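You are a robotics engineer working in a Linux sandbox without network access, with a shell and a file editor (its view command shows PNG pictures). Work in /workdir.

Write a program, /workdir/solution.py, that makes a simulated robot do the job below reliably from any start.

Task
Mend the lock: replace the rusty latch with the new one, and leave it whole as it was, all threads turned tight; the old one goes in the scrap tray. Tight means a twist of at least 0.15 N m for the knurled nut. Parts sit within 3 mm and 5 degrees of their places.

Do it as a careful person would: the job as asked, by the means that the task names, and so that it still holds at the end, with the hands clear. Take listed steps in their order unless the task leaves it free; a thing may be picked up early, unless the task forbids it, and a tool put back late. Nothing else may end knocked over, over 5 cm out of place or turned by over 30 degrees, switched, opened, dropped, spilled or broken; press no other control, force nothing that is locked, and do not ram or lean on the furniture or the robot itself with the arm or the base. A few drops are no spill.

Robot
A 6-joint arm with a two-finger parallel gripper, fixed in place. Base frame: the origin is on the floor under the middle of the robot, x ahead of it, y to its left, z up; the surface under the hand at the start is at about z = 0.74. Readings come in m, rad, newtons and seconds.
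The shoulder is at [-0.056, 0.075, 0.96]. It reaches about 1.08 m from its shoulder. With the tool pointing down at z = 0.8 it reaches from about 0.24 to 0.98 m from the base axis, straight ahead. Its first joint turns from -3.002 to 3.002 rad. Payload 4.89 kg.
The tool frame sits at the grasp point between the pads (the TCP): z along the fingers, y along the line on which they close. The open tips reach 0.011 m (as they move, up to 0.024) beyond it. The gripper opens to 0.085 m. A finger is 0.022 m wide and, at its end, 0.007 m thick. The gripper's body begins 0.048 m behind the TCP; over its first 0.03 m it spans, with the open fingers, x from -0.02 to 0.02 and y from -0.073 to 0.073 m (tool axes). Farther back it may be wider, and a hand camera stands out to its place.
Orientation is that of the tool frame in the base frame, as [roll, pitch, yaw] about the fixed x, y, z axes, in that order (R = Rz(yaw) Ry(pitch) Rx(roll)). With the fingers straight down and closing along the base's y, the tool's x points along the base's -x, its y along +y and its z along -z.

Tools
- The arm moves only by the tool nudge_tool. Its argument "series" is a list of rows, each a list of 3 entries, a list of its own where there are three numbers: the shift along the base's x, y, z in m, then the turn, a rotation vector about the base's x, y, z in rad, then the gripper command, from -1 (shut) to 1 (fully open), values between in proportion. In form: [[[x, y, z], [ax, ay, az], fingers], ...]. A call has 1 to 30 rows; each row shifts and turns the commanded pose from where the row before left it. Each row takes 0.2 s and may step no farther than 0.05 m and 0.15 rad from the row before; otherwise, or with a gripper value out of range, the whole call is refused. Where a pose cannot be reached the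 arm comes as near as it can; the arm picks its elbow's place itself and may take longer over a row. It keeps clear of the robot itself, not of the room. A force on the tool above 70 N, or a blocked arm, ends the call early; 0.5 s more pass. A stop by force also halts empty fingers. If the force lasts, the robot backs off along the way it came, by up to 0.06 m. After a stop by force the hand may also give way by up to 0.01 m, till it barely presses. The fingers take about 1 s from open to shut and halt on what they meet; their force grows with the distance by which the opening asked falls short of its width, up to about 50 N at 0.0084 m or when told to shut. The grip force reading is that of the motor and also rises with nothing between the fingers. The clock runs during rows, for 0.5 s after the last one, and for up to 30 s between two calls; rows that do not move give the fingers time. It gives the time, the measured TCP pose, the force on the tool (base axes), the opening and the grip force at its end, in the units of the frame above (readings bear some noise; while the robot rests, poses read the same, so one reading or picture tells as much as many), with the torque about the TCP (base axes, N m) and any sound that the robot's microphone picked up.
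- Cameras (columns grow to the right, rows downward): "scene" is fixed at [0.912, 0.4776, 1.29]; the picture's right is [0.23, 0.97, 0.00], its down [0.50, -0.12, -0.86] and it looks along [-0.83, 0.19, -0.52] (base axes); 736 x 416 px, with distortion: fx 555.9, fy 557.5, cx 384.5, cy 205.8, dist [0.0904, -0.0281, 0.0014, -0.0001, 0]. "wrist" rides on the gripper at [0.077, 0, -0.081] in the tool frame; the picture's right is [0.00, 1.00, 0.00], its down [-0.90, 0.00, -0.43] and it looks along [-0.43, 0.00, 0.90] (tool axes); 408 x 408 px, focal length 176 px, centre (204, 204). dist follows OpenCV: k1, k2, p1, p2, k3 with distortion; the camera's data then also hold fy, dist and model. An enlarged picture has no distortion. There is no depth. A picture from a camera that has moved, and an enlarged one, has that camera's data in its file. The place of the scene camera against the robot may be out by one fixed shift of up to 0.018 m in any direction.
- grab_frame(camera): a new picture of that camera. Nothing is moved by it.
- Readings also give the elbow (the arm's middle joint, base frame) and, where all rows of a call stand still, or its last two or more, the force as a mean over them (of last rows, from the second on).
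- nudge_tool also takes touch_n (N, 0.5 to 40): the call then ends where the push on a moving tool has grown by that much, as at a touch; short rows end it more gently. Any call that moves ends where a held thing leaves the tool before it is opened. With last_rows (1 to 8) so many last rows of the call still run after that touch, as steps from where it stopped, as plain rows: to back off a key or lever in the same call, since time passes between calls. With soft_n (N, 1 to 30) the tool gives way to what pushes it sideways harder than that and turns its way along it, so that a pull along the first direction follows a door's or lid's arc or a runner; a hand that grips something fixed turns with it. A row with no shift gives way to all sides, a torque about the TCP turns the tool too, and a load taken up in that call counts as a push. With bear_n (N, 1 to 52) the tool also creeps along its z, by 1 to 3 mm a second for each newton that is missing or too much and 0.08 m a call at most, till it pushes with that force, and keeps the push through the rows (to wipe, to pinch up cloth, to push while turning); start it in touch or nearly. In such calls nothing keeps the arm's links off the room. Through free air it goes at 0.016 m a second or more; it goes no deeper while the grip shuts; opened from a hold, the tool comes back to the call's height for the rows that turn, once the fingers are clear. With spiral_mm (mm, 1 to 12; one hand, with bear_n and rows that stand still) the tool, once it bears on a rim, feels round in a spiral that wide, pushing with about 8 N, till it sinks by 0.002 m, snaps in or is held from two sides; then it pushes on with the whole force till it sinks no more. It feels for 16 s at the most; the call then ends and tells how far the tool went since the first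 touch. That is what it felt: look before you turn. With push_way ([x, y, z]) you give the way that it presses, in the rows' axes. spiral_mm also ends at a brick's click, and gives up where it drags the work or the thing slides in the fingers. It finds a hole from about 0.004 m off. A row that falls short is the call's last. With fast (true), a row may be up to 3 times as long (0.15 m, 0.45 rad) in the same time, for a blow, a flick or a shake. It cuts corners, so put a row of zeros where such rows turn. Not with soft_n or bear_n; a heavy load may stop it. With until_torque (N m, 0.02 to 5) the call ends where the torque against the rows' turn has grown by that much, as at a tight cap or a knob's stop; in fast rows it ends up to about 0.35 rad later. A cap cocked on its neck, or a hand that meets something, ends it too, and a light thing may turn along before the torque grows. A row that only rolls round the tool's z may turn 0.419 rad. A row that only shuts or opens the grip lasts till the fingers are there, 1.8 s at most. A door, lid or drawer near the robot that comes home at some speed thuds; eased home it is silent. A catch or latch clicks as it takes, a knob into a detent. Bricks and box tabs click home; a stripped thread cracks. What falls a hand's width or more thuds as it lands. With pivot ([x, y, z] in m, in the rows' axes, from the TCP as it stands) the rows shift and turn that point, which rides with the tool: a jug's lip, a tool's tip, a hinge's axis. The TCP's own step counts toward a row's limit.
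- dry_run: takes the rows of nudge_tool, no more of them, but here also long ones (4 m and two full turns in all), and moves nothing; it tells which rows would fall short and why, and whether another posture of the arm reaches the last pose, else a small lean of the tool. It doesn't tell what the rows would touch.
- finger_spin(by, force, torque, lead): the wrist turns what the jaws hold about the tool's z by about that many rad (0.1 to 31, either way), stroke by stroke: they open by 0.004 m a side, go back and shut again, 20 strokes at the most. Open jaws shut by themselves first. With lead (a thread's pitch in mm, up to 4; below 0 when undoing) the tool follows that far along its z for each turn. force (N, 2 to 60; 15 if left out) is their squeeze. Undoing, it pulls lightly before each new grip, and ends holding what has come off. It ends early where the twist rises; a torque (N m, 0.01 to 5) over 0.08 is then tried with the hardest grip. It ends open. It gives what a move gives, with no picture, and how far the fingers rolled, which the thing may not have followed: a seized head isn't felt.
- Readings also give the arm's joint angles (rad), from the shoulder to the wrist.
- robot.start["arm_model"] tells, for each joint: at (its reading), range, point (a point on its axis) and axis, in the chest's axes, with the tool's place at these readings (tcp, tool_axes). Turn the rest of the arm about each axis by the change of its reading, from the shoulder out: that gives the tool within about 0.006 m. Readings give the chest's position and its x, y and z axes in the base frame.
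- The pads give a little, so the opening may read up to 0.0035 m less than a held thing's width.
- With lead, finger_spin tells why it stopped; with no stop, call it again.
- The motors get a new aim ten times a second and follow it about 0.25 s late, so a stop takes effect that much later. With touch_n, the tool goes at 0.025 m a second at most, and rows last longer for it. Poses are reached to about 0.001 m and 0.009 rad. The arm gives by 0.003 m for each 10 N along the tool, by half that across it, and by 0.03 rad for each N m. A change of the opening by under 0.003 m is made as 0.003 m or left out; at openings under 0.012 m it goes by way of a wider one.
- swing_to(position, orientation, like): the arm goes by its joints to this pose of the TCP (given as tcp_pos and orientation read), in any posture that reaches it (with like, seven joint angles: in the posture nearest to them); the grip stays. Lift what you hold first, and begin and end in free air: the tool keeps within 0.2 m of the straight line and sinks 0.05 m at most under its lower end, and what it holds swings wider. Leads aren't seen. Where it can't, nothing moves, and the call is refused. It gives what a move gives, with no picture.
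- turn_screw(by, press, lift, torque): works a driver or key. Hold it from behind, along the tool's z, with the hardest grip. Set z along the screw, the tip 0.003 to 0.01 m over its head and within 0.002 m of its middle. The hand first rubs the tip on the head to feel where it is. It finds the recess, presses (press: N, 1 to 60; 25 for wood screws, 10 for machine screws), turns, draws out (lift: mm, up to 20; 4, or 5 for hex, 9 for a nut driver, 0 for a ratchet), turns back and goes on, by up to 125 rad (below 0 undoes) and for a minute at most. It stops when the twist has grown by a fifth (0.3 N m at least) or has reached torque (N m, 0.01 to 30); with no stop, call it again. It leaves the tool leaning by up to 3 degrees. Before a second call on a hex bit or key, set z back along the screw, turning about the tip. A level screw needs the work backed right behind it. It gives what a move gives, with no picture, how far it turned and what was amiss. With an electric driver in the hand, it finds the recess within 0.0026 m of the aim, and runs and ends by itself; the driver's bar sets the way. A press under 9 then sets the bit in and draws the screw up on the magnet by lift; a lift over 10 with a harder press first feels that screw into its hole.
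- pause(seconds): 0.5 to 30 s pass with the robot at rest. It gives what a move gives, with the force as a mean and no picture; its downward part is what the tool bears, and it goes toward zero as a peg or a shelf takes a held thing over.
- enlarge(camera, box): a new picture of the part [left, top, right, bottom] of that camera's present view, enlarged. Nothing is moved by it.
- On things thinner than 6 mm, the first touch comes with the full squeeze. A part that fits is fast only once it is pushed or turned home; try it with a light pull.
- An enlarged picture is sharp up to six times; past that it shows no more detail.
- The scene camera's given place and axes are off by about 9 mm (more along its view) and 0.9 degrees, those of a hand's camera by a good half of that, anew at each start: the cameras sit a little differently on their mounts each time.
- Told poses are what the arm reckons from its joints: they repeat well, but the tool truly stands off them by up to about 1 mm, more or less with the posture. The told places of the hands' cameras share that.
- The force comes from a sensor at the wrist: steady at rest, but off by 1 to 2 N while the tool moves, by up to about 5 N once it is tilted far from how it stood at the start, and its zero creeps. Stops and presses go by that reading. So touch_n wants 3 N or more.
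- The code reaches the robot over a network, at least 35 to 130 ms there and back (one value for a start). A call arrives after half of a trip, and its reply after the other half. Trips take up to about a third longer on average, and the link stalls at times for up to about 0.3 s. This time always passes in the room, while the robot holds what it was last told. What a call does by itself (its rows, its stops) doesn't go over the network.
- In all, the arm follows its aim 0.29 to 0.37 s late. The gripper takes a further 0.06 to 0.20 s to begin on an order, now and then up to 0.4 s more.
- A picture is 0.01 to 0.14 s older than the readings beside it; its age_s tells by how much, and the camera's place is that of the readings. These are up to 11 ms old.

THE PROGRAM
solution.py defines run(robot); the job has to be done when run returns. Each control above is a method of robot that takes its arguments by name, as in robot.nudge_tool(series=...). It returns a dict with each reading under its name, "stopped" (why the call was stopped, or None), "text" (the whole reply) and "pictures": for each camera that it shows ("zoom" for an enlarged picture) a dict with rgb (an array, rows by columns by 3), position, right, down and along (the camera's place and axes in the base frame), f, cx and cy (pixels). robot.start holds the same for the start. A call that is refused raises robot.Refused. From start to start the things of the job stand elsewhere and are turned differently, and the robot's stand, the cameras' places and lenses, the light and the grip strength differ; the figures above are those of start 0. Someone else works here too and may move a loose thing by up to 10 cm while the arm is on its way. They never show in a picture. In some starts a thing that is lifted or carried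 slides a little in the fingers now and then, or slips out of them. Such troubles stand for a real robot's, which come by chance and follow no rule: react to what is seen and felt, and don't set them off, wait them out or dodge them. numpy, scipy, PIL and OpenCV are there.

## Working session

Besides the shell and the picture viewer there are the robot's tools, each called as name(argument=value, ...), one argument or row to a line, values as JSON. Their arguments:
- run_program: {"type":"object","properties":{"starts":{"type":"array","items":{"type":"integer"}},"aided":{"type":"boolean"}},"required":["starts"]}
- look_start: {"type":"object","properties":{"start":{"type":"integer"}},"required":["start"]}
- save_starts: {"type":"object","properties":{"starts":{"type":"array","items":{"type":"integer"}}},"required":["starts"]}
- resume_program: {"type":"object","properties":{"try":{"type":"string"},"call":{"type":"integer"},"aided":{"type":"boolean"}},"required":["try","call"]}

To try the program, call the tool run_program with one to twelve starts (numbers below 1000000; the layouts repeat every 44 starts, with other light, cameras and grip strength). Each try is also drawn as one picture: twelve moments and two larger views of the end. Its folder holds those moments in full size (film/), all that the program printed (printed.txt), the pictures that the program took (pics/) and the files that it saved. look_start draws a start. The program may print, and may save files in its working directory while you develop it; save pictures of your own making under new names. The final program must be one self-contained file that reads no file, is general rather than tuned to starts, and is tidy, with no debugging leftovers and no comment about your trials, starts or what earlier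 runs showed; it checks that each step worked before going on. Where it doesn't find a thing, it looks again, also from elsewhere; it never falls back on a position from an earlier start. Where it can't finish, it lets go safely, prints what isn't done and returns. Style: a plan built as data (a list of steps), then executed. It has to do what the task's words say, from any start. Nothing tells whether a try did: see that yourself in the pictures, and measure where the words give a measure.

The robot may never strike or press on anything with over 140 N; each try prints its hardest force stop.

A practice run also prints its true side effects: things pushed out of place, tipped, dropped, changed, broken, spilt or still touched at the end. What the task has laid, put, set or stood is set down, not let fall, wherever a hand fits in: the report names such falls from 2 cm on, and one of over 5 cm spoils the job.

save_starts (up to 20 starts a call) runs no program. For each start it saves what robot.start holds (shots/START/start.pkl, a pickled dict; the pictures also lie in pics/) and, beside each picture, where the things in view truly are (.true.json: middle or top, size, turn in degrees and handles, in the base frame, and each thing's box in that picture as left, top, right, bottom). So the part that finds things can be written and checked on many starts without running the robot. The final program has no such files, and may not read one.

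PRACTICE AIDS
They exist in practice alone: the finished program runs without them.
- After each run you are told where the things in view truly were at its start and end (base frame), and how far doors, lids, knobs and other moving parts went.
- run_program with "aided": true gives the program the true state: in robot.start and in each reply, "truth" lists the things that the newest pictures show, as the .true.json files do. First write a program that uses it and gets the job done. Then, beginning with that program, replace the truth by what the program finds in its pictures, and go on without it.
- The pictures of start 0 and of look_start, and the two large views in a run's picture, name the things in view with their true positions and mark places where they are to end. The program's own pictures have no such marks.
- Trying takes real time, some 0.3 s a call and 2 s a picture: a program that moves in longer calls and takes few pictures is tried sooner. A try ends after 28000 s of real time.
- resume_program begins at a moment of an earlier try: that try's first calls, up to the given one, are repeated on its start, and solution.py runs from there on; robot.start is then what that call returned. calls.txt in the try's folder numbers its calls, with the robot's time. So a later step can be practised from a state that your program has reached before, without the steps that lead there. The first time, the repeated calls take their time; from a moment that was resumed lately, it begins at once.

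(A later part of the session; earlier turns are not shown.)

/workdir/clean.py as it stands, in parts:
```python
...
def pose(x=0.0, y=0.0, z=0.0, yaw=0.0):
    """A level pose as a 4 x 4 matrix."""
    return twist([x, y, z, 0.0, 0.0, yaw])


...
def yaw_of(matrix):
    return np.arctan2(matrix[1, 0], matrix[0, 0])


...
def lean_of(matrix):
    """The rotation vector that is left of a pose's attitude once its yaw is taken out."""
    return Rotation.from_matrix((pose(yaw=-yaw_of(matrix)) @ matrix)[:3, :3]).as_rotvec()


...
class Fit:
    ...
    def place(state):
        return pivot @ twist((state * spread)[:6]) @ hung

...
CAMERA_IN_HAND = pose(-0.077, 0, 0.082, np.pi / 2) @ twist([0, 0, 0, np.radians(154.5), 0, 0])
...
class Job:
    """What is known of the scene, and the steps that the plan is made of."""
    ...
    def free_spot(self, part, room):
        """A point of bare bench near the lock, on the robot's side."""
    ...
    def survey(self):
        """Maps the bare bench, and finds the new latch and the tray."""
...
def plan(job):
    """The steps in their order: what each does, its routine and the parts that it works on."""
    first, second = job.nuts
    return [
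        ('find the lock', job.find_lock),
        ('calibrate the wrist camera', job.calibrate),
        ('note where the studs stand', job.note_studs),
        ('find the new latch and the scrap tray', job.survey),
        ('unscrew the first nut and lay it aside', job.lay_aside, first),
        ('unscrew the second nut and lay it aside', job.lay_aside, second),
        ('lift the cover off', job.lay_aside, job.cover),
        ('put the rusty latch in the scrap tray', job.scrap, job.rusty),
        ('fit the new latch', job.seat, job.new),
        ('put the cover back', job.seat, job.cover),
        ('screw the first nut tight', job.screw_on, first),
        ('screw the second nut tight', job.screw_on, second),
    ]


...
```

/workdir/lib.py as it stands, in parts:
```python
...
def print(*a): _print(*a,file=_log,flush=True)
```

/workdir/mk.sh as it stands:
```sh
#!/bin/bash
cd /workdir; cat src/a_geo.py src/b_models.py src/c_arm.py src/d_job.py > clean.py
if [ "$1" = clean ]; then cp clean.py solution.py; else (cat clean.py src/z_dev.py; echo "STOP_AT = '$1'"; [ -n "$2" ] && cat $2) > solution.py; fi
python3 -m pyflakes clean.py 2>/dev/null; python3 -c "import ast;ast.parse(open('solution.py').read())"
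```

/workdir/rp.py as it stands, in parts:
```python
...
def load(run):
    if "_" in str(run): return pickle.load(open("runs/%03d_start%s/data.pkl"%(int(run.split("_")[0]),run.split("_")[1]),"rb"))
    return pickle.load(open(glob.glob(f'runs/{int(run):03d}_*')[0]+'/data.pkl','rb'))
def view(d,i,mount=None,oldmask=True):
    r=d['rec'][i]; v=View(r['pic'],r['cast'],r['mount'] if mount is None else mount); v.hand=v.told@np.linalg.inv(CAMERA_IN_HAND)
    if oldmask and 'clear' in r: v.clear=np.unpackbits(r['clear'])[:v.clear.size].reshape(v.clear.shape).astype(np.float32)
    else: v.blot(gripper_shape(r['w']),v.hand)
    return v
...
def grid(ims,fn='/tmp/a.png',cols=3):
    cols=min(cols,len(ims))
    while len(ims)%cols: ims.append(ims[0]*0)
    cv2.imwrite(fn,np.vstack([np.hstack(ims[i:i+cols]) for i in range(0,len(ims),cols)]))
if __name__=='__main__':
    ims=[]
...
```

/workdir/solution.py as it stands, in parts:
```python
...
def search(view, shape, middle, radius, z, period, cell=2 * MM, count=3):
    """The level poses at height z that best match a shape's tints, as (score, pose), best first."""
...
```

View /tmp/a.png

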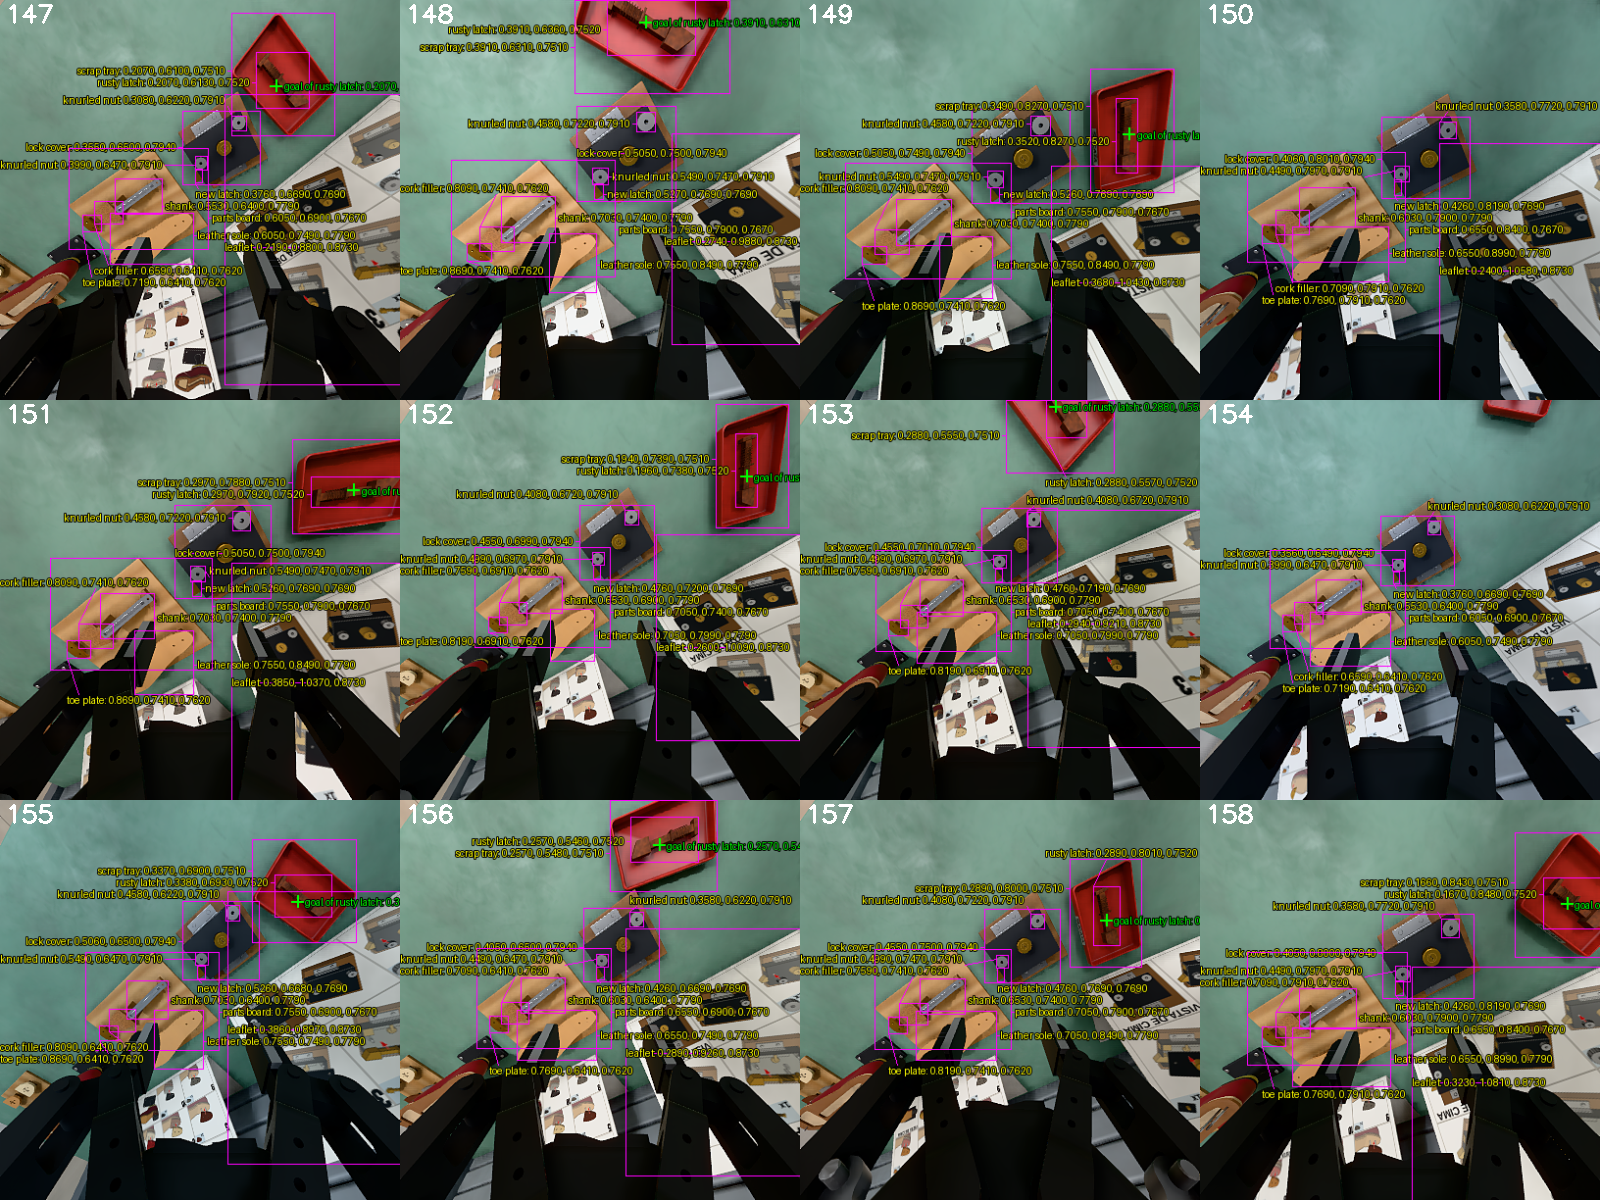

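run_program(
  starts=[159,160,161,162,163,164,165,166,167,168,169,170],
)

```text
start 159: the program ran to its end; ended at 1207 s after 354 calls; force stops 0; side effects: none; picture: runs/062_start159/film.png
truly, at the start (base frame, m): new latch middle [0.255, 0.502, 0.748], turned -1.0 degrees; lock cover middle [0.405, 0.65, 0.794], turned 0.0 degrees; knurled nut middle [0.358, 0.622, 0.791], turned 0.0 degrees; knurled nut middle [0.449, 0.647, 0.791], turned 0.0 degrees; rusty latch middle [0.426, 0.669, 0.769], turned 0.0 degrees; scrap tray top [0.197, 0.716, 0.744], turned -122.0 degrees; scrap tray middle [0.197, 0.716, 0.751], turned -122.0 degrees
truly, at the end (base frame, m): new latch middle [0.426, 0.67, 0.769], turned 0.0 degrees; lock cover middle [0.405, 0.65, 0.794], turned 0.0 degrees; knurled nut middle [0.358, 0.622, 0.791], turned 174.0 degrees; knurled nut middle [0.449, 0.647, 0.791], turned 134.0 degrees; rusty latch middle [0.201, 0.716, 0.752], turned 58.0 degrees; scrap tray top [0.197, 0.716, 0.744], turned -122.0 degrees; shank middle [0.603, 0.64, 0.779], turned 0.0 degrees; leather sole middle [0.655, 0.749, 0.779], turned 0.0 degrees; parts board middle [0.655, 0.69, 0.767], turned 0.0 degrees; cork filler middle [0.709, 0.641, 0.762], turned 0.0 degrees; scrap tray middle [0.197, 0.716, 0.751], turned -122.0 degrees; leaflet middle [0.212, 0.925, 0.873], turned -1.0 degrees; toe plate middle [0.769, 0.641, 0.762], turned 0.0 degrees
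Trouble while trying to put the cover back: it left the fingers
The lock is mended and the rusty latch is in the scrap tray.

start 160: the program ran to its end; ended at 1201 s after 357 calls; force stops 0; side effects: none; picture: runs/062_start160/film.png
truly, at the start (base frame, m): new latch middle [0.276, 0.486, 0.748], turned 72.0 degrees; lock cover middle [0.455, 0.7, 0.794], turned 0.0 degrees; knurled nut middle [0.408, 0.672, 0.791], turned 0.0 degrees; knurled nut middle [0.499, 0.697, 0.791], turned 0.0 degrees; rusty latch middle [0.476, 0.719, 0.769], turned 0.0 degrees; scrap tray top [0.149, 0.714, 0.744], turned -175.0 degrees; scrap tray middle [0.149, 0.714, 0.751], turned -175.0 degrees
truly, at the end (base frame, m): new latch middle [0.476, 0.719, 0.769], turned 0.0 degrees; lock cover middle [0.455, 0.7, 0.794], turned 0.0 degrees; knurled nut middle [0.408, 0.672, 0.791], turned 171.0 degrees; knurled nut middle [0.499, 0.697, 0.791], turned 4.0 degrees; rusty latch middle [0.151, 0.715, 0.752], turned 5.0 degrees; scrap tray top [0.149, 0.714, 0.744], turned -175.0 degrees; shank middle [0.653, 0.69, 0.779], turned 0.0 degrees; leather sole middle [0.705, 0.799, 0.779], turned 0.0 degrees; parts board middle [0.705, 0.74, 0.767], turned 0.0 degrees; cork filler middle [0.759, 0.691, 0.762], turned 0.0 degrees; leaflet middle [0.315, 0.98, 0.873], turned 2.0 degrees; toe plate middle [0.819, 0.691, 0.762], turned 0.0 degrees
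Trouble while trying to put the cover back: it left the fingers
The lock is mended and the rusty latch is in the scrap tray.

start 161: the program ran to its end; ended at 1155 s after 335 calls; force stops 0; side effects: none; picture: runs/062_start161/film.png
truly, at the start (base frame, m): new latch middle [0.28, 0.793, 0.748], turned 17.0 degrees; lock cover middle [0.455, 0.8, 0.794], turned 0.0 degrees; knurled nut middle [0.408, 0.772, 0.791], turned 0.0 degrees; knurled nut middle [0.499, 0.797, 0.791], turned 0.0 degrees; scrap tray top [0.11, 0.835, 0.744], turned 0.0 degrees; scrap tray middle [0.11, 0.835, 0.751], turned 0.0 degrees
truly, at the end (base frame, m): new latch middle [0.476, 0.819, 0.769], turned 0.0 degrees; lock cover middle [0.455, 0.8, 0.794], turned 0.0 degrees; knurled nut middle [0.408, 0.772, 0.791], turned -9.0 degrees; knurled nut middle [0.499, 0.797, 0.791], turned 149.0 degrees; rusty latch middle [0.11, 0.836, 0.752], turned 0.0 degrees; scrap tray top [0.11, 0.835, 0.744], turned 0.0 degrees; shank middle [0.653, 0.79, 0.779], turned 0.0 degrees; leather sole middle [0.705, 0.899, 0.779], turned 0.0 degrees; parts board middle [0.705, 0.84, 0.767], turned 0.0 degrees; cork filler middle [0.759, 0.791, 0.762], turned 0.0 degrees; toe plate middle [0.819, 0.791, 0.762], turned 0.0 degrees; leaflet middle [0.199, 1.068, 0.873], turned -5.0 degrees; scrap tray middle [0.11, 0.835, 0.751], turned 0.0 degrees
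The lock is mended and the rusty latch is in the scrap tray.

start 162: the program ran to its end; ended at 1563 s after 1103 calls; force stops 0; side effects: lock nut on the floor; picture: runs/062_start162/film.png
truly, at the start (base frame, m): new latch middle [0.198, 0.712, 0.748], turned -143.0 degrees; lock cover middle [0.505, 0.7, 0.794], turned 0.0 degrees; knurled nut middle [0.458, 0.672, 0.791], turned 0.0 degrees; knurled nut middle [0.549, 0.697, 0.791], turned 0.0 degrees; rusty latch middle [0.526, 0.719, 0.769], turned 0.0 degrees; scrap tray top [0.358, 0.582, 0.744], turned 98.0 degrees; scrap tray middle [0.358, 0.582, 0.751], turned 98.0 degrees
truly, at the end (base frame, m): new latch middle [0.198, 0.712, 0.748], turned -143.0 degrees; lock cover middle [0.505, 0.7, 0.794], turned 0.0 degrees; knurled nut middle [0.549, 0.697, 0.791], turned 0.0 degrees; rusty latch middle [0.526, 0.719, 0.769], turned 0.0 degrees; scrap tray top [0.358, 0.582, 0.744], turned 98.0 degrees
Trouble while trying to unscrew the first nut and lay it aside: it left the fingers
Trouble while trying to unscrew the first nut and lay it aside: the nut is nowhere to be seen
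Trouble while trying to unscrew the first nut and lay it aside: the nut is nowhere to be seen
Trouble while trying to unscrew the first nut and lay it aside: the nut is nowhere to be seen
Trouble while trying to unscrew the first nut and lay it aside: the nut is nowhere to be seen
Trouble while trying to unscrew the first nut and lay it aside: the nut is nowhere to be seen
Trouble while trying to unscrew the first nut and lay it aside: the nut is nowhere to be seen
Trouble while trying to unscrew the first nut and lay it aside: the nut is nowhere to be seen
Trouble while trying to unscrew the first nut and lay it aside: the nut is nowhere to be seen
Trouble while trying to unscrew the first nut and lay it aside: the nut is nowhere to be seen
Trouble while trying to unscrew the first nut and lay it aside: the nut is nowhere to be seen
Trouble while trying to unscrew the first nut and lay it aside: the nut is nowhere to be seen
Trouble while trying to unscrew the first nut and lay it aside: the nut is nowhere to be seen
Trouble while trying to unscrew the first nut and lay it aside: the nut is nowhere to be seen
Trouble while trying to unscrew the first nut and lay it aside: the nut is nowhere to be seen
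Trouble while trying to unscrew the first nut and lay it aside: the nut is nowhere to be seen
Not done: unscrew the first nut and lay it aside; unscrew the second nut and lay it aside; lift the cover off; put the rusty latch in the scrap tray; fit the new latch; put the cover back; screw the first nut tight; screw the second nut tight.

start 163: the program ran to its end; ended at 1175 s after 357 calls; force stops 0; side effects: none; picture: runs/062_start163/film.png
truly, at the start (base frame, m): new latch middle [0.135, 0.436, 0.748], turned 58.0 degrees; lock cover middle [0.505, 0.65, 0.794], turned 0.0 degrees; knurled nut middle [0.458, 0.622, 0.791], turned 0.0 degrees; knurled nut middle [0.549, 0.647, 0.791], turned 0.0 degrees; rusty latch middle [0.526, 0.669, 0.769], turned 0.0 degrees; scrap tray top [0.257, 0.669, 0.744], turned -5.0 degrees
truly, at the end (base frame, m): new latch middle [0.526, 0.669, 0.769], turned 0.0 degrees; lock cover middle [0.505, 0.65, 0.794], turned 0.0 degrees; knurled nut middle [0.458, 0.622, 0.791], turned -175.0 degrees; knurled nut middle [0.549, 0.647, 0.791], turned 10.0 degrees; rusty latch middle [0.257, 0.67, 0.752], turned -4.0 degrees; scrap tray top [0.257, 0.669, 0.744], turned -5.0 degrees; shank middle [0.703, 0.64, 0.779], turned 0.0 degrees; leather sole middle [0.755, 0.749, 0.779], turned 0.0 degrees; parts board middle [0.755, 0.69, 0.767], turned 0.0 degrees; cork filler middle [0.809, 0.641, 0.762], turned 0.0 degrees; scrap tray middle [0.257, 0.669, 0.751], turned -5.0 degrees; leaflet middle [0.312, 0.925, 0.873], turned -7.0 degrees; toe plate middle [0.869, 0.641, 0.762], turned 0.0 degrees
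Trouble while trying to put the rusty latch in the scrap tray: it left the fingers
The lock is mended and the rusty latch is in the scrap tray.

start 164: the program ran to its end; ended at 1186 s after 312 calls; force stops 0; side effects: none; picture: runs/062_start164/film.png
truly, at the start (base frame, m): new latch middle [0.261, 0.504, 0.748], turned 118.0 degrees; lock cover middle [0.405, 0.65, 0.794], turned 0.0 degrees; knurled nut middle [0.358, 0.622, 0.791], turned 0.0 degrees; knurled nut middle [0.449, 0.647, 0.791], turned 0.0 degrees; rusty latch middle [0.426, 0.669, 0.769], turned 0.0 degrees; scrap tray top [0.106, 0.681, 0.744], turned 38.0 degrees; scrap tray middle [0.106, 0.681, 0.751], turned 38.0 degrees
truly, at the end (base frame, m): new latch middle [0.426, 0.669, 0.769], turned 0.0 degrees; lock cover middle [0.405, 0.65, 0.794], turned 0.0 degrees; knurled nut middle [0.358, 0.622, 0.791], turned 163.0 degrees; knurled nut middle [0.449, 0.647, 0.791], turned 168.0 degrees; rusty latch middle [0.111, 0.681, 0.752], turned 38.0 degrees; scrap tray top [0.106, 0.681, 0.744], turned 38.0 degrees; shank middle [0.603, 0.64, 0.779], turned 0.0 degrees; leather sole middle [0.655, 0.749, 0.779], turned 0.0 degrees; parts board middle [0.655, 0.69, 0.767], turned 0.0 degrees; cork filler middle [0.709, 0.641, 0.762], turned 0.0 degrees; toe plate middle [0.769, 0.641, 0.762], turned 0.0 degrees
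The lock is mended and the rusty latch is in the scrap tray.

start 165: the program ran to its end; ended at 1203 s after 379 calls; force stops 0; side effects: none; picture: runs/062_start165/film.png
truly, at the start (base frame, m): new latch middle [0.18, 0.703, 0.748], turned 80.0 degrees; lock cover middle [0.405, 0.8, 0.794], turned 0.0 degrees; knurled nut middle [0.358, 0.772, 0.791], turned 0.0 degrees; knurled nut middle [0.449, 0.797, 0.791], turned 0.0 degrees; rusty latch middle [0.426, 0.819, 0.769], turned 0.0 degrees; scrap tray top [0.049, 0.687, 0.744], turned 120.0 degrees
truly, at the end (base frame, m): new latch middle [0.427, 0.819, 0.769], turned 0.0 degrees; lock cover middle [0.405, 0.8, 0.794], turned 0.0 degrees; knurled nut middle [0.358, 0.772, 0.791], turned 8.0 degrees; knurled nut middle [0.449, 0.797, 0.791], turned 149.0 degrees; rusty latch middle [0.049, 0.691, 0.752], turned 119.0 degrees; scrap tray top [0.049, 0.687, 0.744], turned 120.0 degrees; shank middle [0.603, 0.79, 0.779], turned 0.0 degrees; leather sole middle [0.655, 0.899, 0.779], turned 0.0 degrees; parts board middle [0.655, 0.84, 0.767], turned 0.0 degrees; cork filler middle [0.709, 0.791, 0.762], turned 0.0 degrees; toe plate middle [0.769, 0.791, 0.762], turned 0.0 degrees; leaflet middle [0.164, 1.065, 0.873], turned 3.0 degrees
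Trouble while trying to fit the new latch: it left the fingers
The lock is mended and the rusty latch is in the scrap tray.

start 166: the program ran to its end; ended at 1202 s after 349 calls; force stops 0; side effects: none; picture: runs/062_start166/film.png
truly, at the start (base frame, m): new latch middle [0.415, 0.485, 0.748], turned 11.0 degrees; lock cover middle [0.711, 0.209, 0.794], turned -45.0 degrees; knurled nut middle [0.658, 0.222, 0.791], turned -45.0 degrees; knurled nut middle [0.74, 0.175, 0.791], turned -45.0 degrees; scrap tray top [0.497, 0.214, 0.744], turned -161.0 degrees; scrap tray middle [0.497, 0.214, 0.751], turned -161.0 degrees; shank middle [0.843, 0.062, 0.779], turned -45.0 degrees
truly, at the end (base frame, m): new latch middle [0.739, 0.207, 0.769], turned -45.0 degrees; lock cover middle [0.711, 0.209, 0.794], turned -45.0 degrees; knurled nut middle [0.658, 0.222, 0.791], turned 126.0 degrees; knurled nut middle [0.74, 0.175, 0.791], turned 108.0 degrees; rusty latch middle [0.5, 0.214, 0.752], turned 19.0 degrees; scrap tray top [0.497, 0.214, 0.744], turned -161.0 degrees; shank middle [0.843, 0.062, 0.779], turned -45.0 degrees; leather sole middle [0.957, 0.102, 0.779], turned -45.0 degrees; parts board middle [0.916, 0.06, 0.767], turned -45.0 degrees; cork filler middle [0.919, -0.012, 0.762], turned -45.0 degrees; leaflet middle [0.711, 0.494, 0.873], turned -48.0 degrees; scrap tray middle [0.497, 0.214, 0.751], turned -161.0 degrees; toe plate middle [0.961, -0.055, 0.762], turned -45.0 degrees
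Trouble while trying to put the cover back: the fingers did not close on the cover
The lock is mended and the rusty latch is in the scrap tray.

start 167: the program ran to its end; ended at 1211 s after 342 calls; force stops 0; side effects: none; picture: runs/062_start167/film.png
truly, at the start (base frame, m): new latch middle [0.179, 0.85, 0.748], turned 173.0 degrees; lock cover middle [0.405, 0.8, 0.794], turned 0.0 degrees; knurled nut middle [0.358, 0.772, 0.791], turned 0.0 degrees; knurled nut middle [0.449, 0.797, 0.791], turned 0.0 degrees; rusty latch middle [0.426, 0.819, 0.769], turned 0.0 degrees; scrap tray top [0.019, 0.698, 0.744], turned -150.0 degrees; scrap tray middle [0.019, 0.698, 0.751], turned -150.0 degrees
truly, at the end (base frame, m): new latch middle [0.426, 0.819, 0.769], turned 0.0 degrees; lock cover middle [0.404, 0.8, 0.794], turned 0.0 degrees; knurled nut middle [0.358, 0.772, 0.791], turned 167.0 degrees; knurled nut middle [0.449, 0.797, 0.791], turned 167.0 degrees; rusty latch middle [0.024, 0.699, 0.752], turned 30.0 degrees; shank middle [0.603, 0.79, 0.779], turned 0.0 degrees; leather sole middle [0.655, 0.899, 0.779], turned 0.0 degrees; parts board middle [0.655, 0.84, 0.767], turned 0.0 degrees; cork filler middle [0.709, 0.791, 0.762], turned 0.0 degrees; toe plate middle [0.769, 0.791, 0.762], turned 0.0 degrees; leaflet middle [0.186, 1.041, 0.873], turned -10.0 degrees
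Trouble while trying to screw the second nut tight: the fingers did not close on the nut
The lock is mended and the rusty latch is in the scrap tray.

start 168: the program ran to its end; ended at 1174 s after 328 calls; force stops 0; side effects: none; picture: runs/062_start168/film.png
truly, at the start (base frame, m): new latch middle [0.304, 0.576, 0.748], turned 6.0 degrees; lock cover middle [0.405, 0.75, 0.794], turned 0.0 degrees; knurled nut middle [0.358, 0.722, 0.791], turned 0.0 degrees; knurled nut middle [0.449, 0.747, 0.791], turned 0.0 degrees; rusty latch middle [0.426, 0.769, 0.769], turned 0.0 degrees; scrap tray top [0.135, 0.758, 0.744], turned -139.0 degrees
truly, at the end (base frame, m): new latch middle [0.426, 0.769, 0.769], turned -1.0 degrees; lock cover middle [0.405, 0.751, 0.794], turned 0.0 degrees; knurled nut middle [0.358, 0.722, 0.791], turned -13.0 degrees; knurled nut middle [0.449, 0.747, 0.791], turned 152.0 degrees; rusty latch middle [0.14, 0.757, 0.752], turned 41.0 degrees; scrap tray top [0.135, 0.758, 0.744], turned -139.0 degrees; shank middle [0.603, 0.74, 0.779], turned 0.0 degrees; leather sole middle [0.655, 0.849, 0.779], turned 0.0 degrees; parts board middle [0.655, 0.79, 0.767], turned 0.0 degrees; cork filler middle [0.709, 0.741, 0.762], turned 0.0 degrees; toe plate middle [0.769, 0.741, 0.762], turned 0.0 degrees; scrap tray middle [0.135, 0.758, 0.751], turned -139.0 degrees
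The lock is mended and the rusty latch is in the scrap tray.

start 169: the program ran to its end; ended at 1196 s after 357 calls; force stops 0; side effects: none; picture: runs/062_start169/film.png
truly, at the start (base frame, m): new latch middle [0.112, 0.609, 0.748], turned 47.0 degrees; lock cover middle [0.505, 0.65, 0.794], turned 0.0 degrees; knurled nut middle [0.458, 0.622, 0.791], turned 0.0 degrees; knurled nut middle [0.549, 0.647, 0.791], turned 0.0 degrees; rusty latch middle [0.526, 0.669, 0.769], turned 0.0 degrees; scrap tray top [0.331, 0.6, 0.744], turned 76.0 degrees; scrap tray middle [0.331, 0.6, 0.751], turned 76.0 degrees
truly, at the end (base frame, m): new latch middle [0.526, 0.669, 0.769], turned 0.0 degrees; lock cover middle [0.505, 0.651, 0.794], turned 0.0 degrees; knurled nut middle [0.458, 0.622, 0.791], turned 167.0 degrees; knurled nut middle [0.549, 0.647, 0.791], turned 0.0 degrees; rusty latch middle [0.333, 0.599, 0.752], turned 76.0 degrees; scrap tray top [0.331, 0.6, 0.744], turned 76.0 degrees; shank middle [0.703, 0.64, 0.779], turned 0.0 degrees; leather sole middle [0.755, 0.749, 0.779], turned 0.0 degrees; leaflet middle [0.374, 0.889, 0.873], turned 5.0 degrees; parts board middle [0.755, 0.69, 0.767], turned 0.0 degrees; scrap tray middle [0.331, 0.6, 0.751], turned 76.0 degrees; cork filler middle [0.809, 0.641, 0.762], turned 0.0 degrees; toe plate middle [0.869, 0.641, 0.762], turned 0.0 degrees
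Trouble while trying to screw the second nut tight: the thread has not caught
Trouble while trying to screw the second nut tight: the nut sat askew in the fingers
The lock is mended and the rusty latch is in the scrap tray.

start 170: the program ran to its end; ended at 1183 s after 350 calls; force stops 0; side effects: none; picture: runs/062_start170/film.png
truly, at the start (base frame, m): new latch middle [0.246, 0.574, 0.748], turned -177.0 degrees; lock cover middle [0.455, 0.7, 0.794], turned 0.0 degrees; knurled nut middle [0.408, 0.672, 0.791], turned 0.0 degrees; knurled nut middle [0.499, 0.697, 0.791], turned 0.0 degrees; rusty latch middle [0.476, 0.719, 0.769], turned 0.0 degrees; scrap tray top [0.258, 0.72, 0.744], turned -165.0 degrees
truly, at the end (base frame, m): new latch middle [0.475, 0.72, 0.769], turned 0.0 degrees; lock cover middle [0.455, 0.701, 0.794], turned 0.0 degrees; knurled nut middle [0.408, 0.672, 0.791], turned 171.0 degrees; knurled nut middle [0.499, 0.697, 0.791], turned -2.0 degrees; rusty latch middle [0.26, 0.72, 0.752], turned 15.0 degrees; scrap tray top [0.258, 0.72, 0.744], turned -165.0 degrees; shank middle [0.653, 0.69, 0.779], turned 0.0 degrees; leather sole middle [0.705, 0.799, 0.779], turned 0.0 degrees; parts board middle [0.705, 0.74, 0.767], turned 0.0 degrees; cork filler middle [0.759, 0.691, 0.762], turned 0.0 degrees; scrap tray middle [0.258, 0.72, 0.751], turned -165.0 degrees; toe plate middle [0.819, 0.691, 0.762], turned 0.0 degrees
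Trouble while trying to screw the second nut tight: the fingers did not close on the nut
The lock is mended and the rusty latch is in the scrap tray.
```

```bash
cd /workdir; sed -n 44,85p runs/062_start162/calls.txt | tr '\n' ';'; echo; ls runs/062_start162/film; python3 - <<'E'
import cv2,numpy as np,glob,json
from clean import *
np.set_printoptions(precision=1,suppress=True,linewidth=170)
for f in sorted(glob.glob('runs/062_start162/pics/*.json')):
    n=int(f.split('/')[-1].split('_')[0])
    if not 48<n<100: continue
    j=json.load(open(f))
    T=np.eye(4); T[:3,:3]=np.array([j['right'],j['down'],j['along']]).T; T[:3,3]=j['position']
    H=T@np.linalg.inv(CAMERA_IN_HAND)
    print(f.split('/')[-1][:-5], H[:3,3]*1e3, np.degrees(np.r_[lean_of(H)[:2],yaw_of(H)]))
E
```

```text
44 69.5 s enlarge;45 71.0 s nudge_tool;46 71.1 s enlarge;47 74.5 s nudge_tool;48 77.2 s nudge_tool;49 77.3 s enlarge;50 78.7 s nudge_tool;51 78.8 s enlarge;52 81.1 s nudge_tool;53 82.3 s nudge_tool;54 84.6 s nudge_tool;55 84.7 s grab_frame;56 87.8 s nudge_tool;57 89.3 s nudge_tool;58 90.9 s nudge_tool;59 157.2 s finger_spin;60 219.8 s finger_spin;61 279.9 s finger_spin;62 280.8 s nudge_tool;63 282.2 s nudge_tool;64 283.3 s nudge_tool;65 286.1 s nudge_tool;66 286.2 s enlarge;67 287.4 s nudge_tool;68 289.9 s nudge_tool;69 292.5 s pause;70 293.6 s nudge_tool;71 296.0 s nudge_tool;72 297.7 s nudge_tool;73 304.5 s nudge_tool;74 306.0 s nudge_tool;75 306.2 s enlarge;76 307.6 s nudge_tool;77 307.7 s enlarge;78 309.7 s nudge_tool;79 311.8 s nudge_tool;80 313.2 s nudge_tool;81 313.3 s grab_frame;82 313.5 s enlarge;83 313.9 s enlarge;84 314.4 s enlarge;85 314.8 s enlarge;
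00_0s.png
01_22s.png
02_61s.png
03_88s.png
04_296s.png
05_369s.png
06_513s.png
07_639s.png
08_795s.png
09_979s.png
10_1351s.png
11_1563s.png
049_zoom [ 235.1  661.9 1049.7] [ 0.2 -0.2 70.3]
053_wrist [ 247.5  700.1 1049.5] [-0.3 -0.  70.3]
054_zoom [ 247.6  700.  1049.5] [-0.3 -0.1 70.3]
056_zoom [ 234.4  662.2 1049.4] [-0.3 -0.1 70.3]
060_zoom [483.6 709.7 850.4] [ 0.2  0.2 55.8]
062_zoom [458.6 671.8 850.5] [-0.2 -0.4 55.4]
067_wrist [458.  672.3 836.8] [ 0.2  0.2 55.9]
082_zoom [457.1 468.2 837.2] [   0.1   -0.1 -164.3]
092_zoom [488.8 499.9 849.8] [ 0.1 -0.  45.6]
094_zoom [457.9 468.1 849.2] [-0.   0.2 45.6]
099_wrist [478.5 489.7 890.1] [-0.   0.3 45.6]
```

View /workdir/runs/062_start162/film.png

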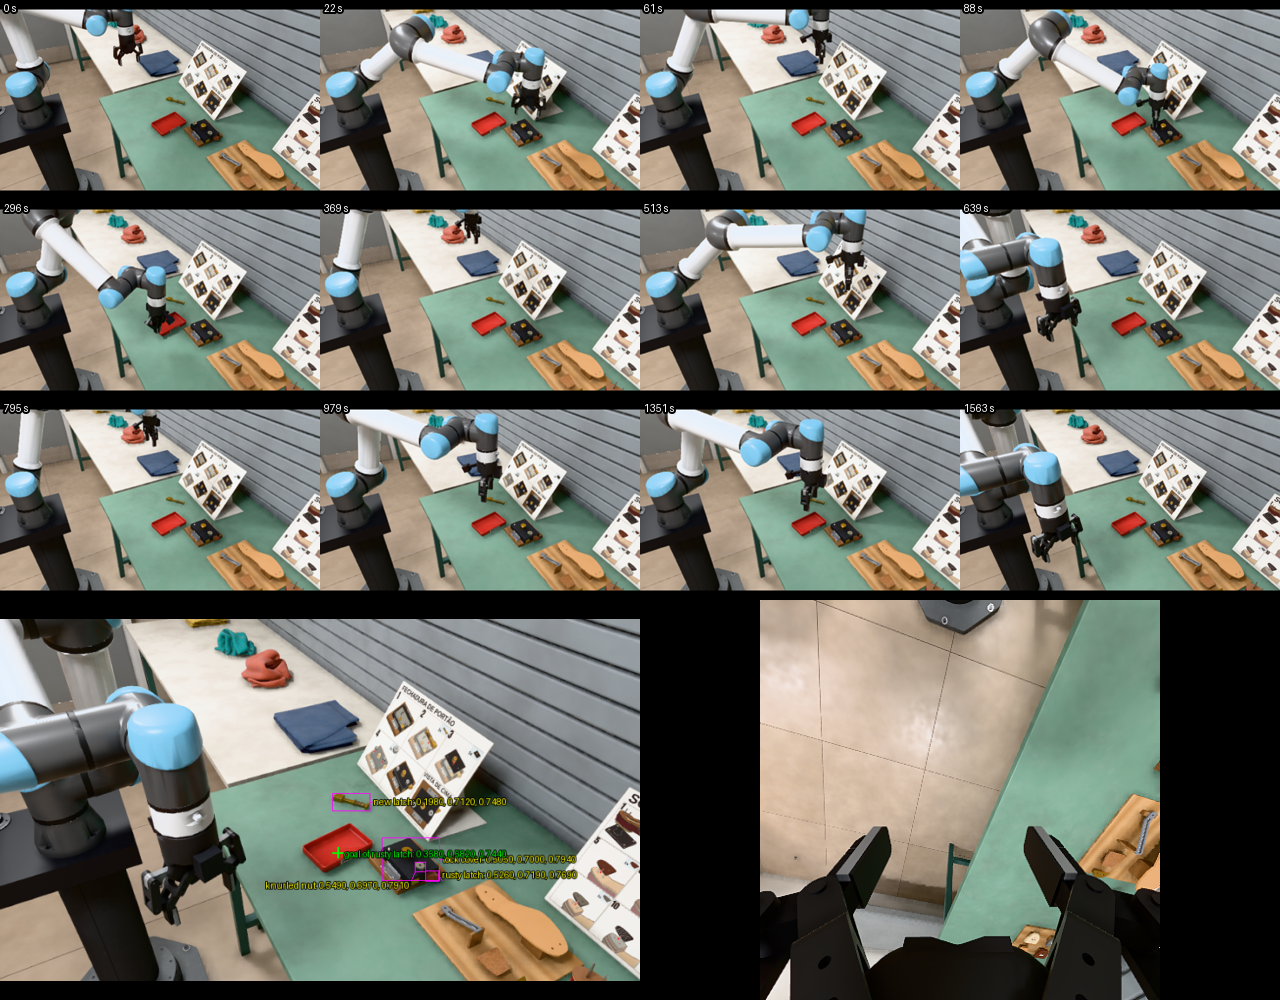

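```bash
cd /workdir && cp solution.py final_v8.py && cat > d12.py <<'E'

def scenario(robot):
    s = robot.start; print(s['text'][:900])
    for i in range(14):
        r = robot.grab_frame(camera='scene')
        print(r.get('time'), [(np.round(t['centre'], 3).tolist(), t['yaw'], t['tilt']) for t in r.get('truth') or [] if 'nut' in t['name']])
E
./mk.sh '' d12.py; python3 - <<'E'
import cv2,numpy as np
p='runs/062_start162/pics/'
ims=[]
for n in ['082_zoom','092_zoom','099_wrist']:
    im=cv2.resize(cv2.imread(p+n+'.png'),(440,440)); cv2.putText(im,n,(5,18),0,.6,(255,0,255),2); ims.append(im)
cv2.imwrite('/tmp/a.png',np.hstack(ims))
E
```

```text
(no output)
```

resume_program(
  try="runs/062_start162",
  call=68,
  aided=true,
)

```text
start 162: the program ran to its end; ended at 292 s after 14 calls; force stops 0; side effects: lock nut on the floor; picture: runs/063_start162/film.png
truly, at the start (base frame, m): new latch middle [0.198, 0.712, 0.748], turned -143.0 degrees; lock cover middle [0.505, 0.7, 0.794], turned 0.0 degrees; knurled nut middle [0.458, 0.672, 0.791], turned 0.0 degrees; knurled nut middle [0.549, 0.697, 0.791], turned 0.0 degrees; rusty latch middle [0.526, 0.719, 0.769], turned 0.0 degrees; scrap tray top [0.358, 0.582, 0.744], turned 98.0 degrees; scrap tray middle [0.358, 0.582, 0.751], turned 98.0 degrees
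truly, at the end (base frame, m): new latch middle [0.198, 0.712, 0.748], turned -143.0 degrees; lock cover middle [0.505, 0.7, 0.794], turned 0.0 degrees; knurled nut middle [0.549, 0.697, 0.791], turned 0.0 degrees; rusty latch middle [0.526, 0.719, 0.769], turned 0.0 degrees; scrap tray top [0.358, 0.582, 0.744], turned 98.0 degrees; scrap tray middle [0.358, 0.582, 0.751], turned 98.0 degrees; shank middle [0.703, 0.69, 0.779], turned 0.0 degrees; cork filler middle [0.809, 0.691, 0.762], turned 0.0 degrees; parts board middle [0.755, 0.74, 0.767], turned 0.0 degrees
time: 289.9
tcp_pos: [0.4576, 0.4677, 0.802]
orientation: [-3.138, 0.017, 0.274]
ft_force: [0.0, 0.2, 0.5]
wrist_torque: [-0.03, -0.01, 0.03]
gripper_width: 0.0
grip_force: 31.6
joint angles: [0.642, 0.553, 0.0, 1.798, 2.337, 1.56, -2.773]
elbow: [0.2348, 0.14, 1.3209]
joints allow a turn about the tool's z of: [5.76, -0.175]
chest position: [0.0, 0.0001, 0.9599]
chest axes: [[1.0, 0.0, 0.0], [0.0, 1.0, 0.0], [0.0, 0.0, 1.0]]
stopped in row 10: the held thing left the tool; the commanded pose is now the measured one
None [([0.392, 0.257, 0.501], 94.0, 99), ([0.549, 0.697, 0.791], 0.0, 0)]
None [([0.382, 0.218, 0.13], -180.0, 90), ([0.549, 0.697, 0.791], 0.0, 0)]
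None [([0.459, 0.073, 0.057], 118.0, 112), ([0.549, 0.697, 0.791], 0.0, 0)]
None [([0.574, -0.101, 0.033], -99.0, 92), ([0.549, 0.697, 0.791], 0.0, 0)]
None [([0.695, -0.237, 0.016], 74.0, 95), ([0.549, 0.697, 0.791], 0.0, 0)]
None [([0.868, -0.381, 0.02], -26.0, 69), ([0.549, 0.697, 0.791], 0.0, 0)]
None [([1.015, -0.476, 0.015], 100.0, 82), ([0.549, 0.697, 0.791], 0.0, 0)]
None [([1.139, -0.593, 0.045], 122.0, 128), ([0.549, 0.697, 0.791], 0.0, 0)]
None [([1.239, -0.683, 0.037], -36.0, 103), ([0.549, 0.697, 0.791], 0.0, 0)]
None [([1.374, -0.727, 0.029], 6.0, 91), ([0.549, 0.697, 0.791], 0.0, 0)]
None [([1.496, -0.733, 0.013], -5.0, 89), ([0.549, 0.697, 0.791], 0.0, 0)]
None [([1.62, -0.76, 0.016], -17.0, 92), ([0.549, 0.697, 0.791], 0.0, 0)]
None [([1.717, -0.794, 0.022], 163.0, 88), ([0.549, 0.697, 0.791], 0.0, 0)]
None [([1.782, -0.813, 0.036], 163.0, 90), ([0.549, 0.697, 0.791], 0.0, 0)]
```

View /tmp/a.png

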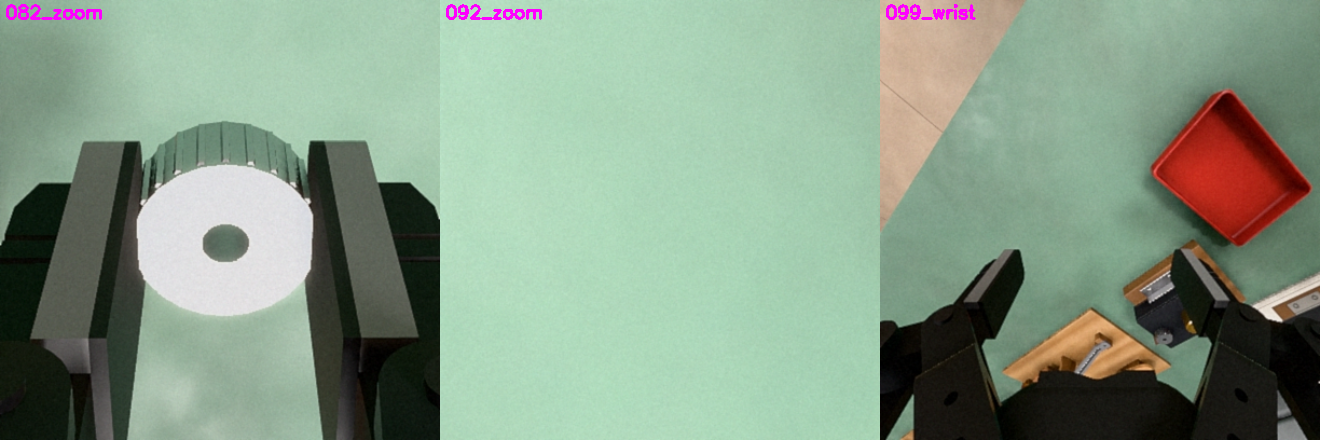

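```bash
cd /workdir && cp final_v8.py solution.py && cat drops.py | head -30; python3 - <<'E'
import glob,re,numpy as np
for f in sorted(glob.glob('runs/0[0-9][0-9]_start*/log.txt')):
    L=open(f).read().split('\n')
    if any('DROP ' in l or 'LAID' in l or 'drill' in l for l in L): continue
    step=''
    for i,l in enumerate(L):
        if 'STEP' in l: step=l.split('STEP')[1].split('call')[0].strip()
        if 'left the tool' in l and 'nut' in step:
            p=np.array(re.search(r'\[([^\]]*)\]',l).group(1).split(),float)
            for m in L[i:]:
                g=re.search(r'locate nut \[.*?\] (\d\.\d\d) \(([^|]*)\|([^)]*)\)',m)
                if g and float(g.group(1))>.7:
                    q=np.array(g.group(2).split(),float); print(f.split('/')[1],step[:16],p,'->',q,'d %.0f'%np.linalg.norm((q-p)[:2]),'tilt',g.group(3).split()[:2]); break
E
```

```text
import re,glob,sys
import numpy as np
for fn in sorted(sum((glob.glob(f'runs/{r}_*/log.txt') for r in sys.argv[1:]),[])):
    L=open(fn).read().split('\n'); step=''; lock=None; t0=0
    for i,l in enumerate(L):
        if 'STEP' in l: step=l.split('STEP ')[1].split(' call')[0]
        if 'calibrate lock' in l: lock=np.array(list(map(float,re.search(r'\(([-\d. ]+)\|',l)[1].split())))
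        if 'held thing left' in l:
            p=np.array(list(map(float,re.search(r'\[ *([-\d. ]+)\]',l)[1].split())))
            nxt=next((m for m in L[i:] if ' locate ' in m and float(re.search(r'\] ([\d.]+)',m)[1])>.65),'')
            m=re.search(r'\(([-\d. ]+)\| ([-\d. ]+)\)',nxt)
            print(fn[6:-8].replace('start',''),step[:22].ljust(22),(p-lock).round().astype(int),'->',m and (np.array(list(map(float,m[1].split())))-lock).round().astype(int),m and m[2])
020_start30 unscrew the seco [477.1 495.9 837.9] -> [498.2 396.7 738.8] d 101 tilt ['-0.1', '1.8']
020_start38 unscrew the seco [483.3 584.1 838.5] -> [488.2 450.5 739.8] d 134 tilt ['0.2', '0.8']
026_start3 screw the first  [311.2 457.7 808. ] -> [341.8 437.4 751.6] d 37 tilt ['179.1', '0.2']
027_start46 unscrew the firs [488.2 681.4 836.8] -> [472.9 677.2 752.8] d 16 tilt ['178.6', '0.6']
027_start50 unscrew the firs [451.4 622.  837.1] -> [405.2 632.  738.7] d 47 tilt ['0.3', '0.5']
027_start51 screw the second [260.6 437.7 826.6] -> [242.7 445.4 740.2] d 19 tilt ['-2.1', '-0.5']
029_start62 screw the second [365.9 689.4 837.6] -> [314.4 629.5 740.8] d 79 tilt ['-1.3', '-0.1']
043_start102 unscrew the firs [303.7 544.3 838. ] -> [343.  386.9 739.6] d 162 tilt ['-0.5', '0.4']
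043_start106 unscrew the firs [358.4 772.4 831.1] -> [358.1 771.7 791. ] d 1 tilt ['0.2', '0.3']
052_start113 unscrew the firs [528.4 622.7 837.1] -> [459.2 662.7 753.8] d 80 tilt ['178.8', '0.3']
052_start113 screw the first  [404.7 703.6 838.6] -> [392.4 634.2 739.8] d 70 tilt ['0.2', '0.4']
052_start120 unscrew the firs [357.8 621.8 832.8] -> [358.2 621.1 790.7] d 1 tilt ['-0.8', '-0.2']
052_start121 unscrew the firs [482.  672.5 837.5] -> [453.4 701.2 741.1] d 41 tilt ['-1.6', '-0.9']
053_start126 screw the first  [427.9 640.3 837.7] -> [459.1 523.3 740.7] d 121 tilt ['-0.1', '1.4']
053_start129 unscrew the seco [522.6 533.8 816.2] -> [521.6 533.9 740.9] d 1 tilt ['1.8', '-0.8']
053_start132 screw the second [414.5 628.5 837.3] -> [346.  610.7 750.9] d 71 tilt ['90.3', '1.1']
```

```bash
cd /workdir && cat > pk.py <<'E'
import glob,pickle,sys
from clean import *
np.set_printoptions(precision=0,suppress=True,linewidth=170)
import rp
def build(folder):
    d=pickle.load(open(folder+'/data.pkl','rb')); s=d['saved']['unscrew the first nut and lay it aside']
    class R: start=d['saved']['start']
    job=Job(R); parts=[job.lock,job.tray,job.cover,job.rusty,job.new,*job.nuts]
    for p,(a,b) in zip(parts,s['places']): p.place,p.seat=a,b
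    c0=d['saved']['find the new latch and the scrap tray']['call']
    ids=[i for i,r in enumerate(d['rec']) if r['call']>c0][:2]
    views=iter([rp.view(d,i,oldmask=False) for i in ids])
    job.look=lambda *a: next(views); job.overlook=lambda *a: None; job.seek=lambda p: None
    job.survey(); return job
def spots(job):
    out=[]
    for p in (*job.nuts,job.cover):
        s=job.free_spot(p,p.room); out.append(s); p.place=pose(*s,yaw_of(p.place))
    return out
if __name__=='__main__':
    ims=[]; Y=[]
    for f in sorted(glob.glob('runs/05[23]_start*')):
        job=build(f); S=spots(job); L=job.lock.place[:2,3]
        im=np.zeros((250,250,3),np.uint8); px=lambda p:(int((p[0]-L[0]+.5)*250),int((.5-p[1]+L[1])*250))
        for p,fr in zip(job.spots,job.free):
            x,y=px(p+1e-4); im[min(y,249),min(x,249)]=(60,120,60) if fr>0 else (60,60,60)
        for s,c,r in zip(S,[(255,255,255),(200,200,200),(0,200,255)],(3,3,14)): cv2.circle(im,px(s),r,c,-1 if r<5 else 1)
        cv2.circle(im,px(job.new.place[:2,3]),3,(0,255,255),-1); cv2.circle(im,px(job.tray.place[:2,3]),3,(0,0,255),-1)
        cv2.putText(im,f[-3:],(5,15),0,.5,(255,0,255),1); ims.append(im)
        edge=job.spots[job.free>0][:,1].min(); Y.append([S[0][1]-edge,S[1][1]-edge,L[1]-edge])
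    print((np.array(Y)*1e3).T); rp.grid(ims,cols=6)
E
python3 pk.py
```

```text
[[176. 248. 244. 140. 252. 256. 144. 244. 140. 244. 352. 216. 140. 248. 180. 256. 504. 244. 240. 248. 136. 192. 172. 252.]
 [244. 164. 180. 292. 168. 172. 224. 164. 100. 184. 384. 248. 100. 128. 232. 172. 428. 160. 156. 132. 360. 128. 156. 160.]
 [404. 376. 372. 376. 376. 372. 376. 376. 376. 372. 500. 372. 376. 376. 372. 376. 500. 372. 372. 376. 376. 376. 376. 372.]]
```

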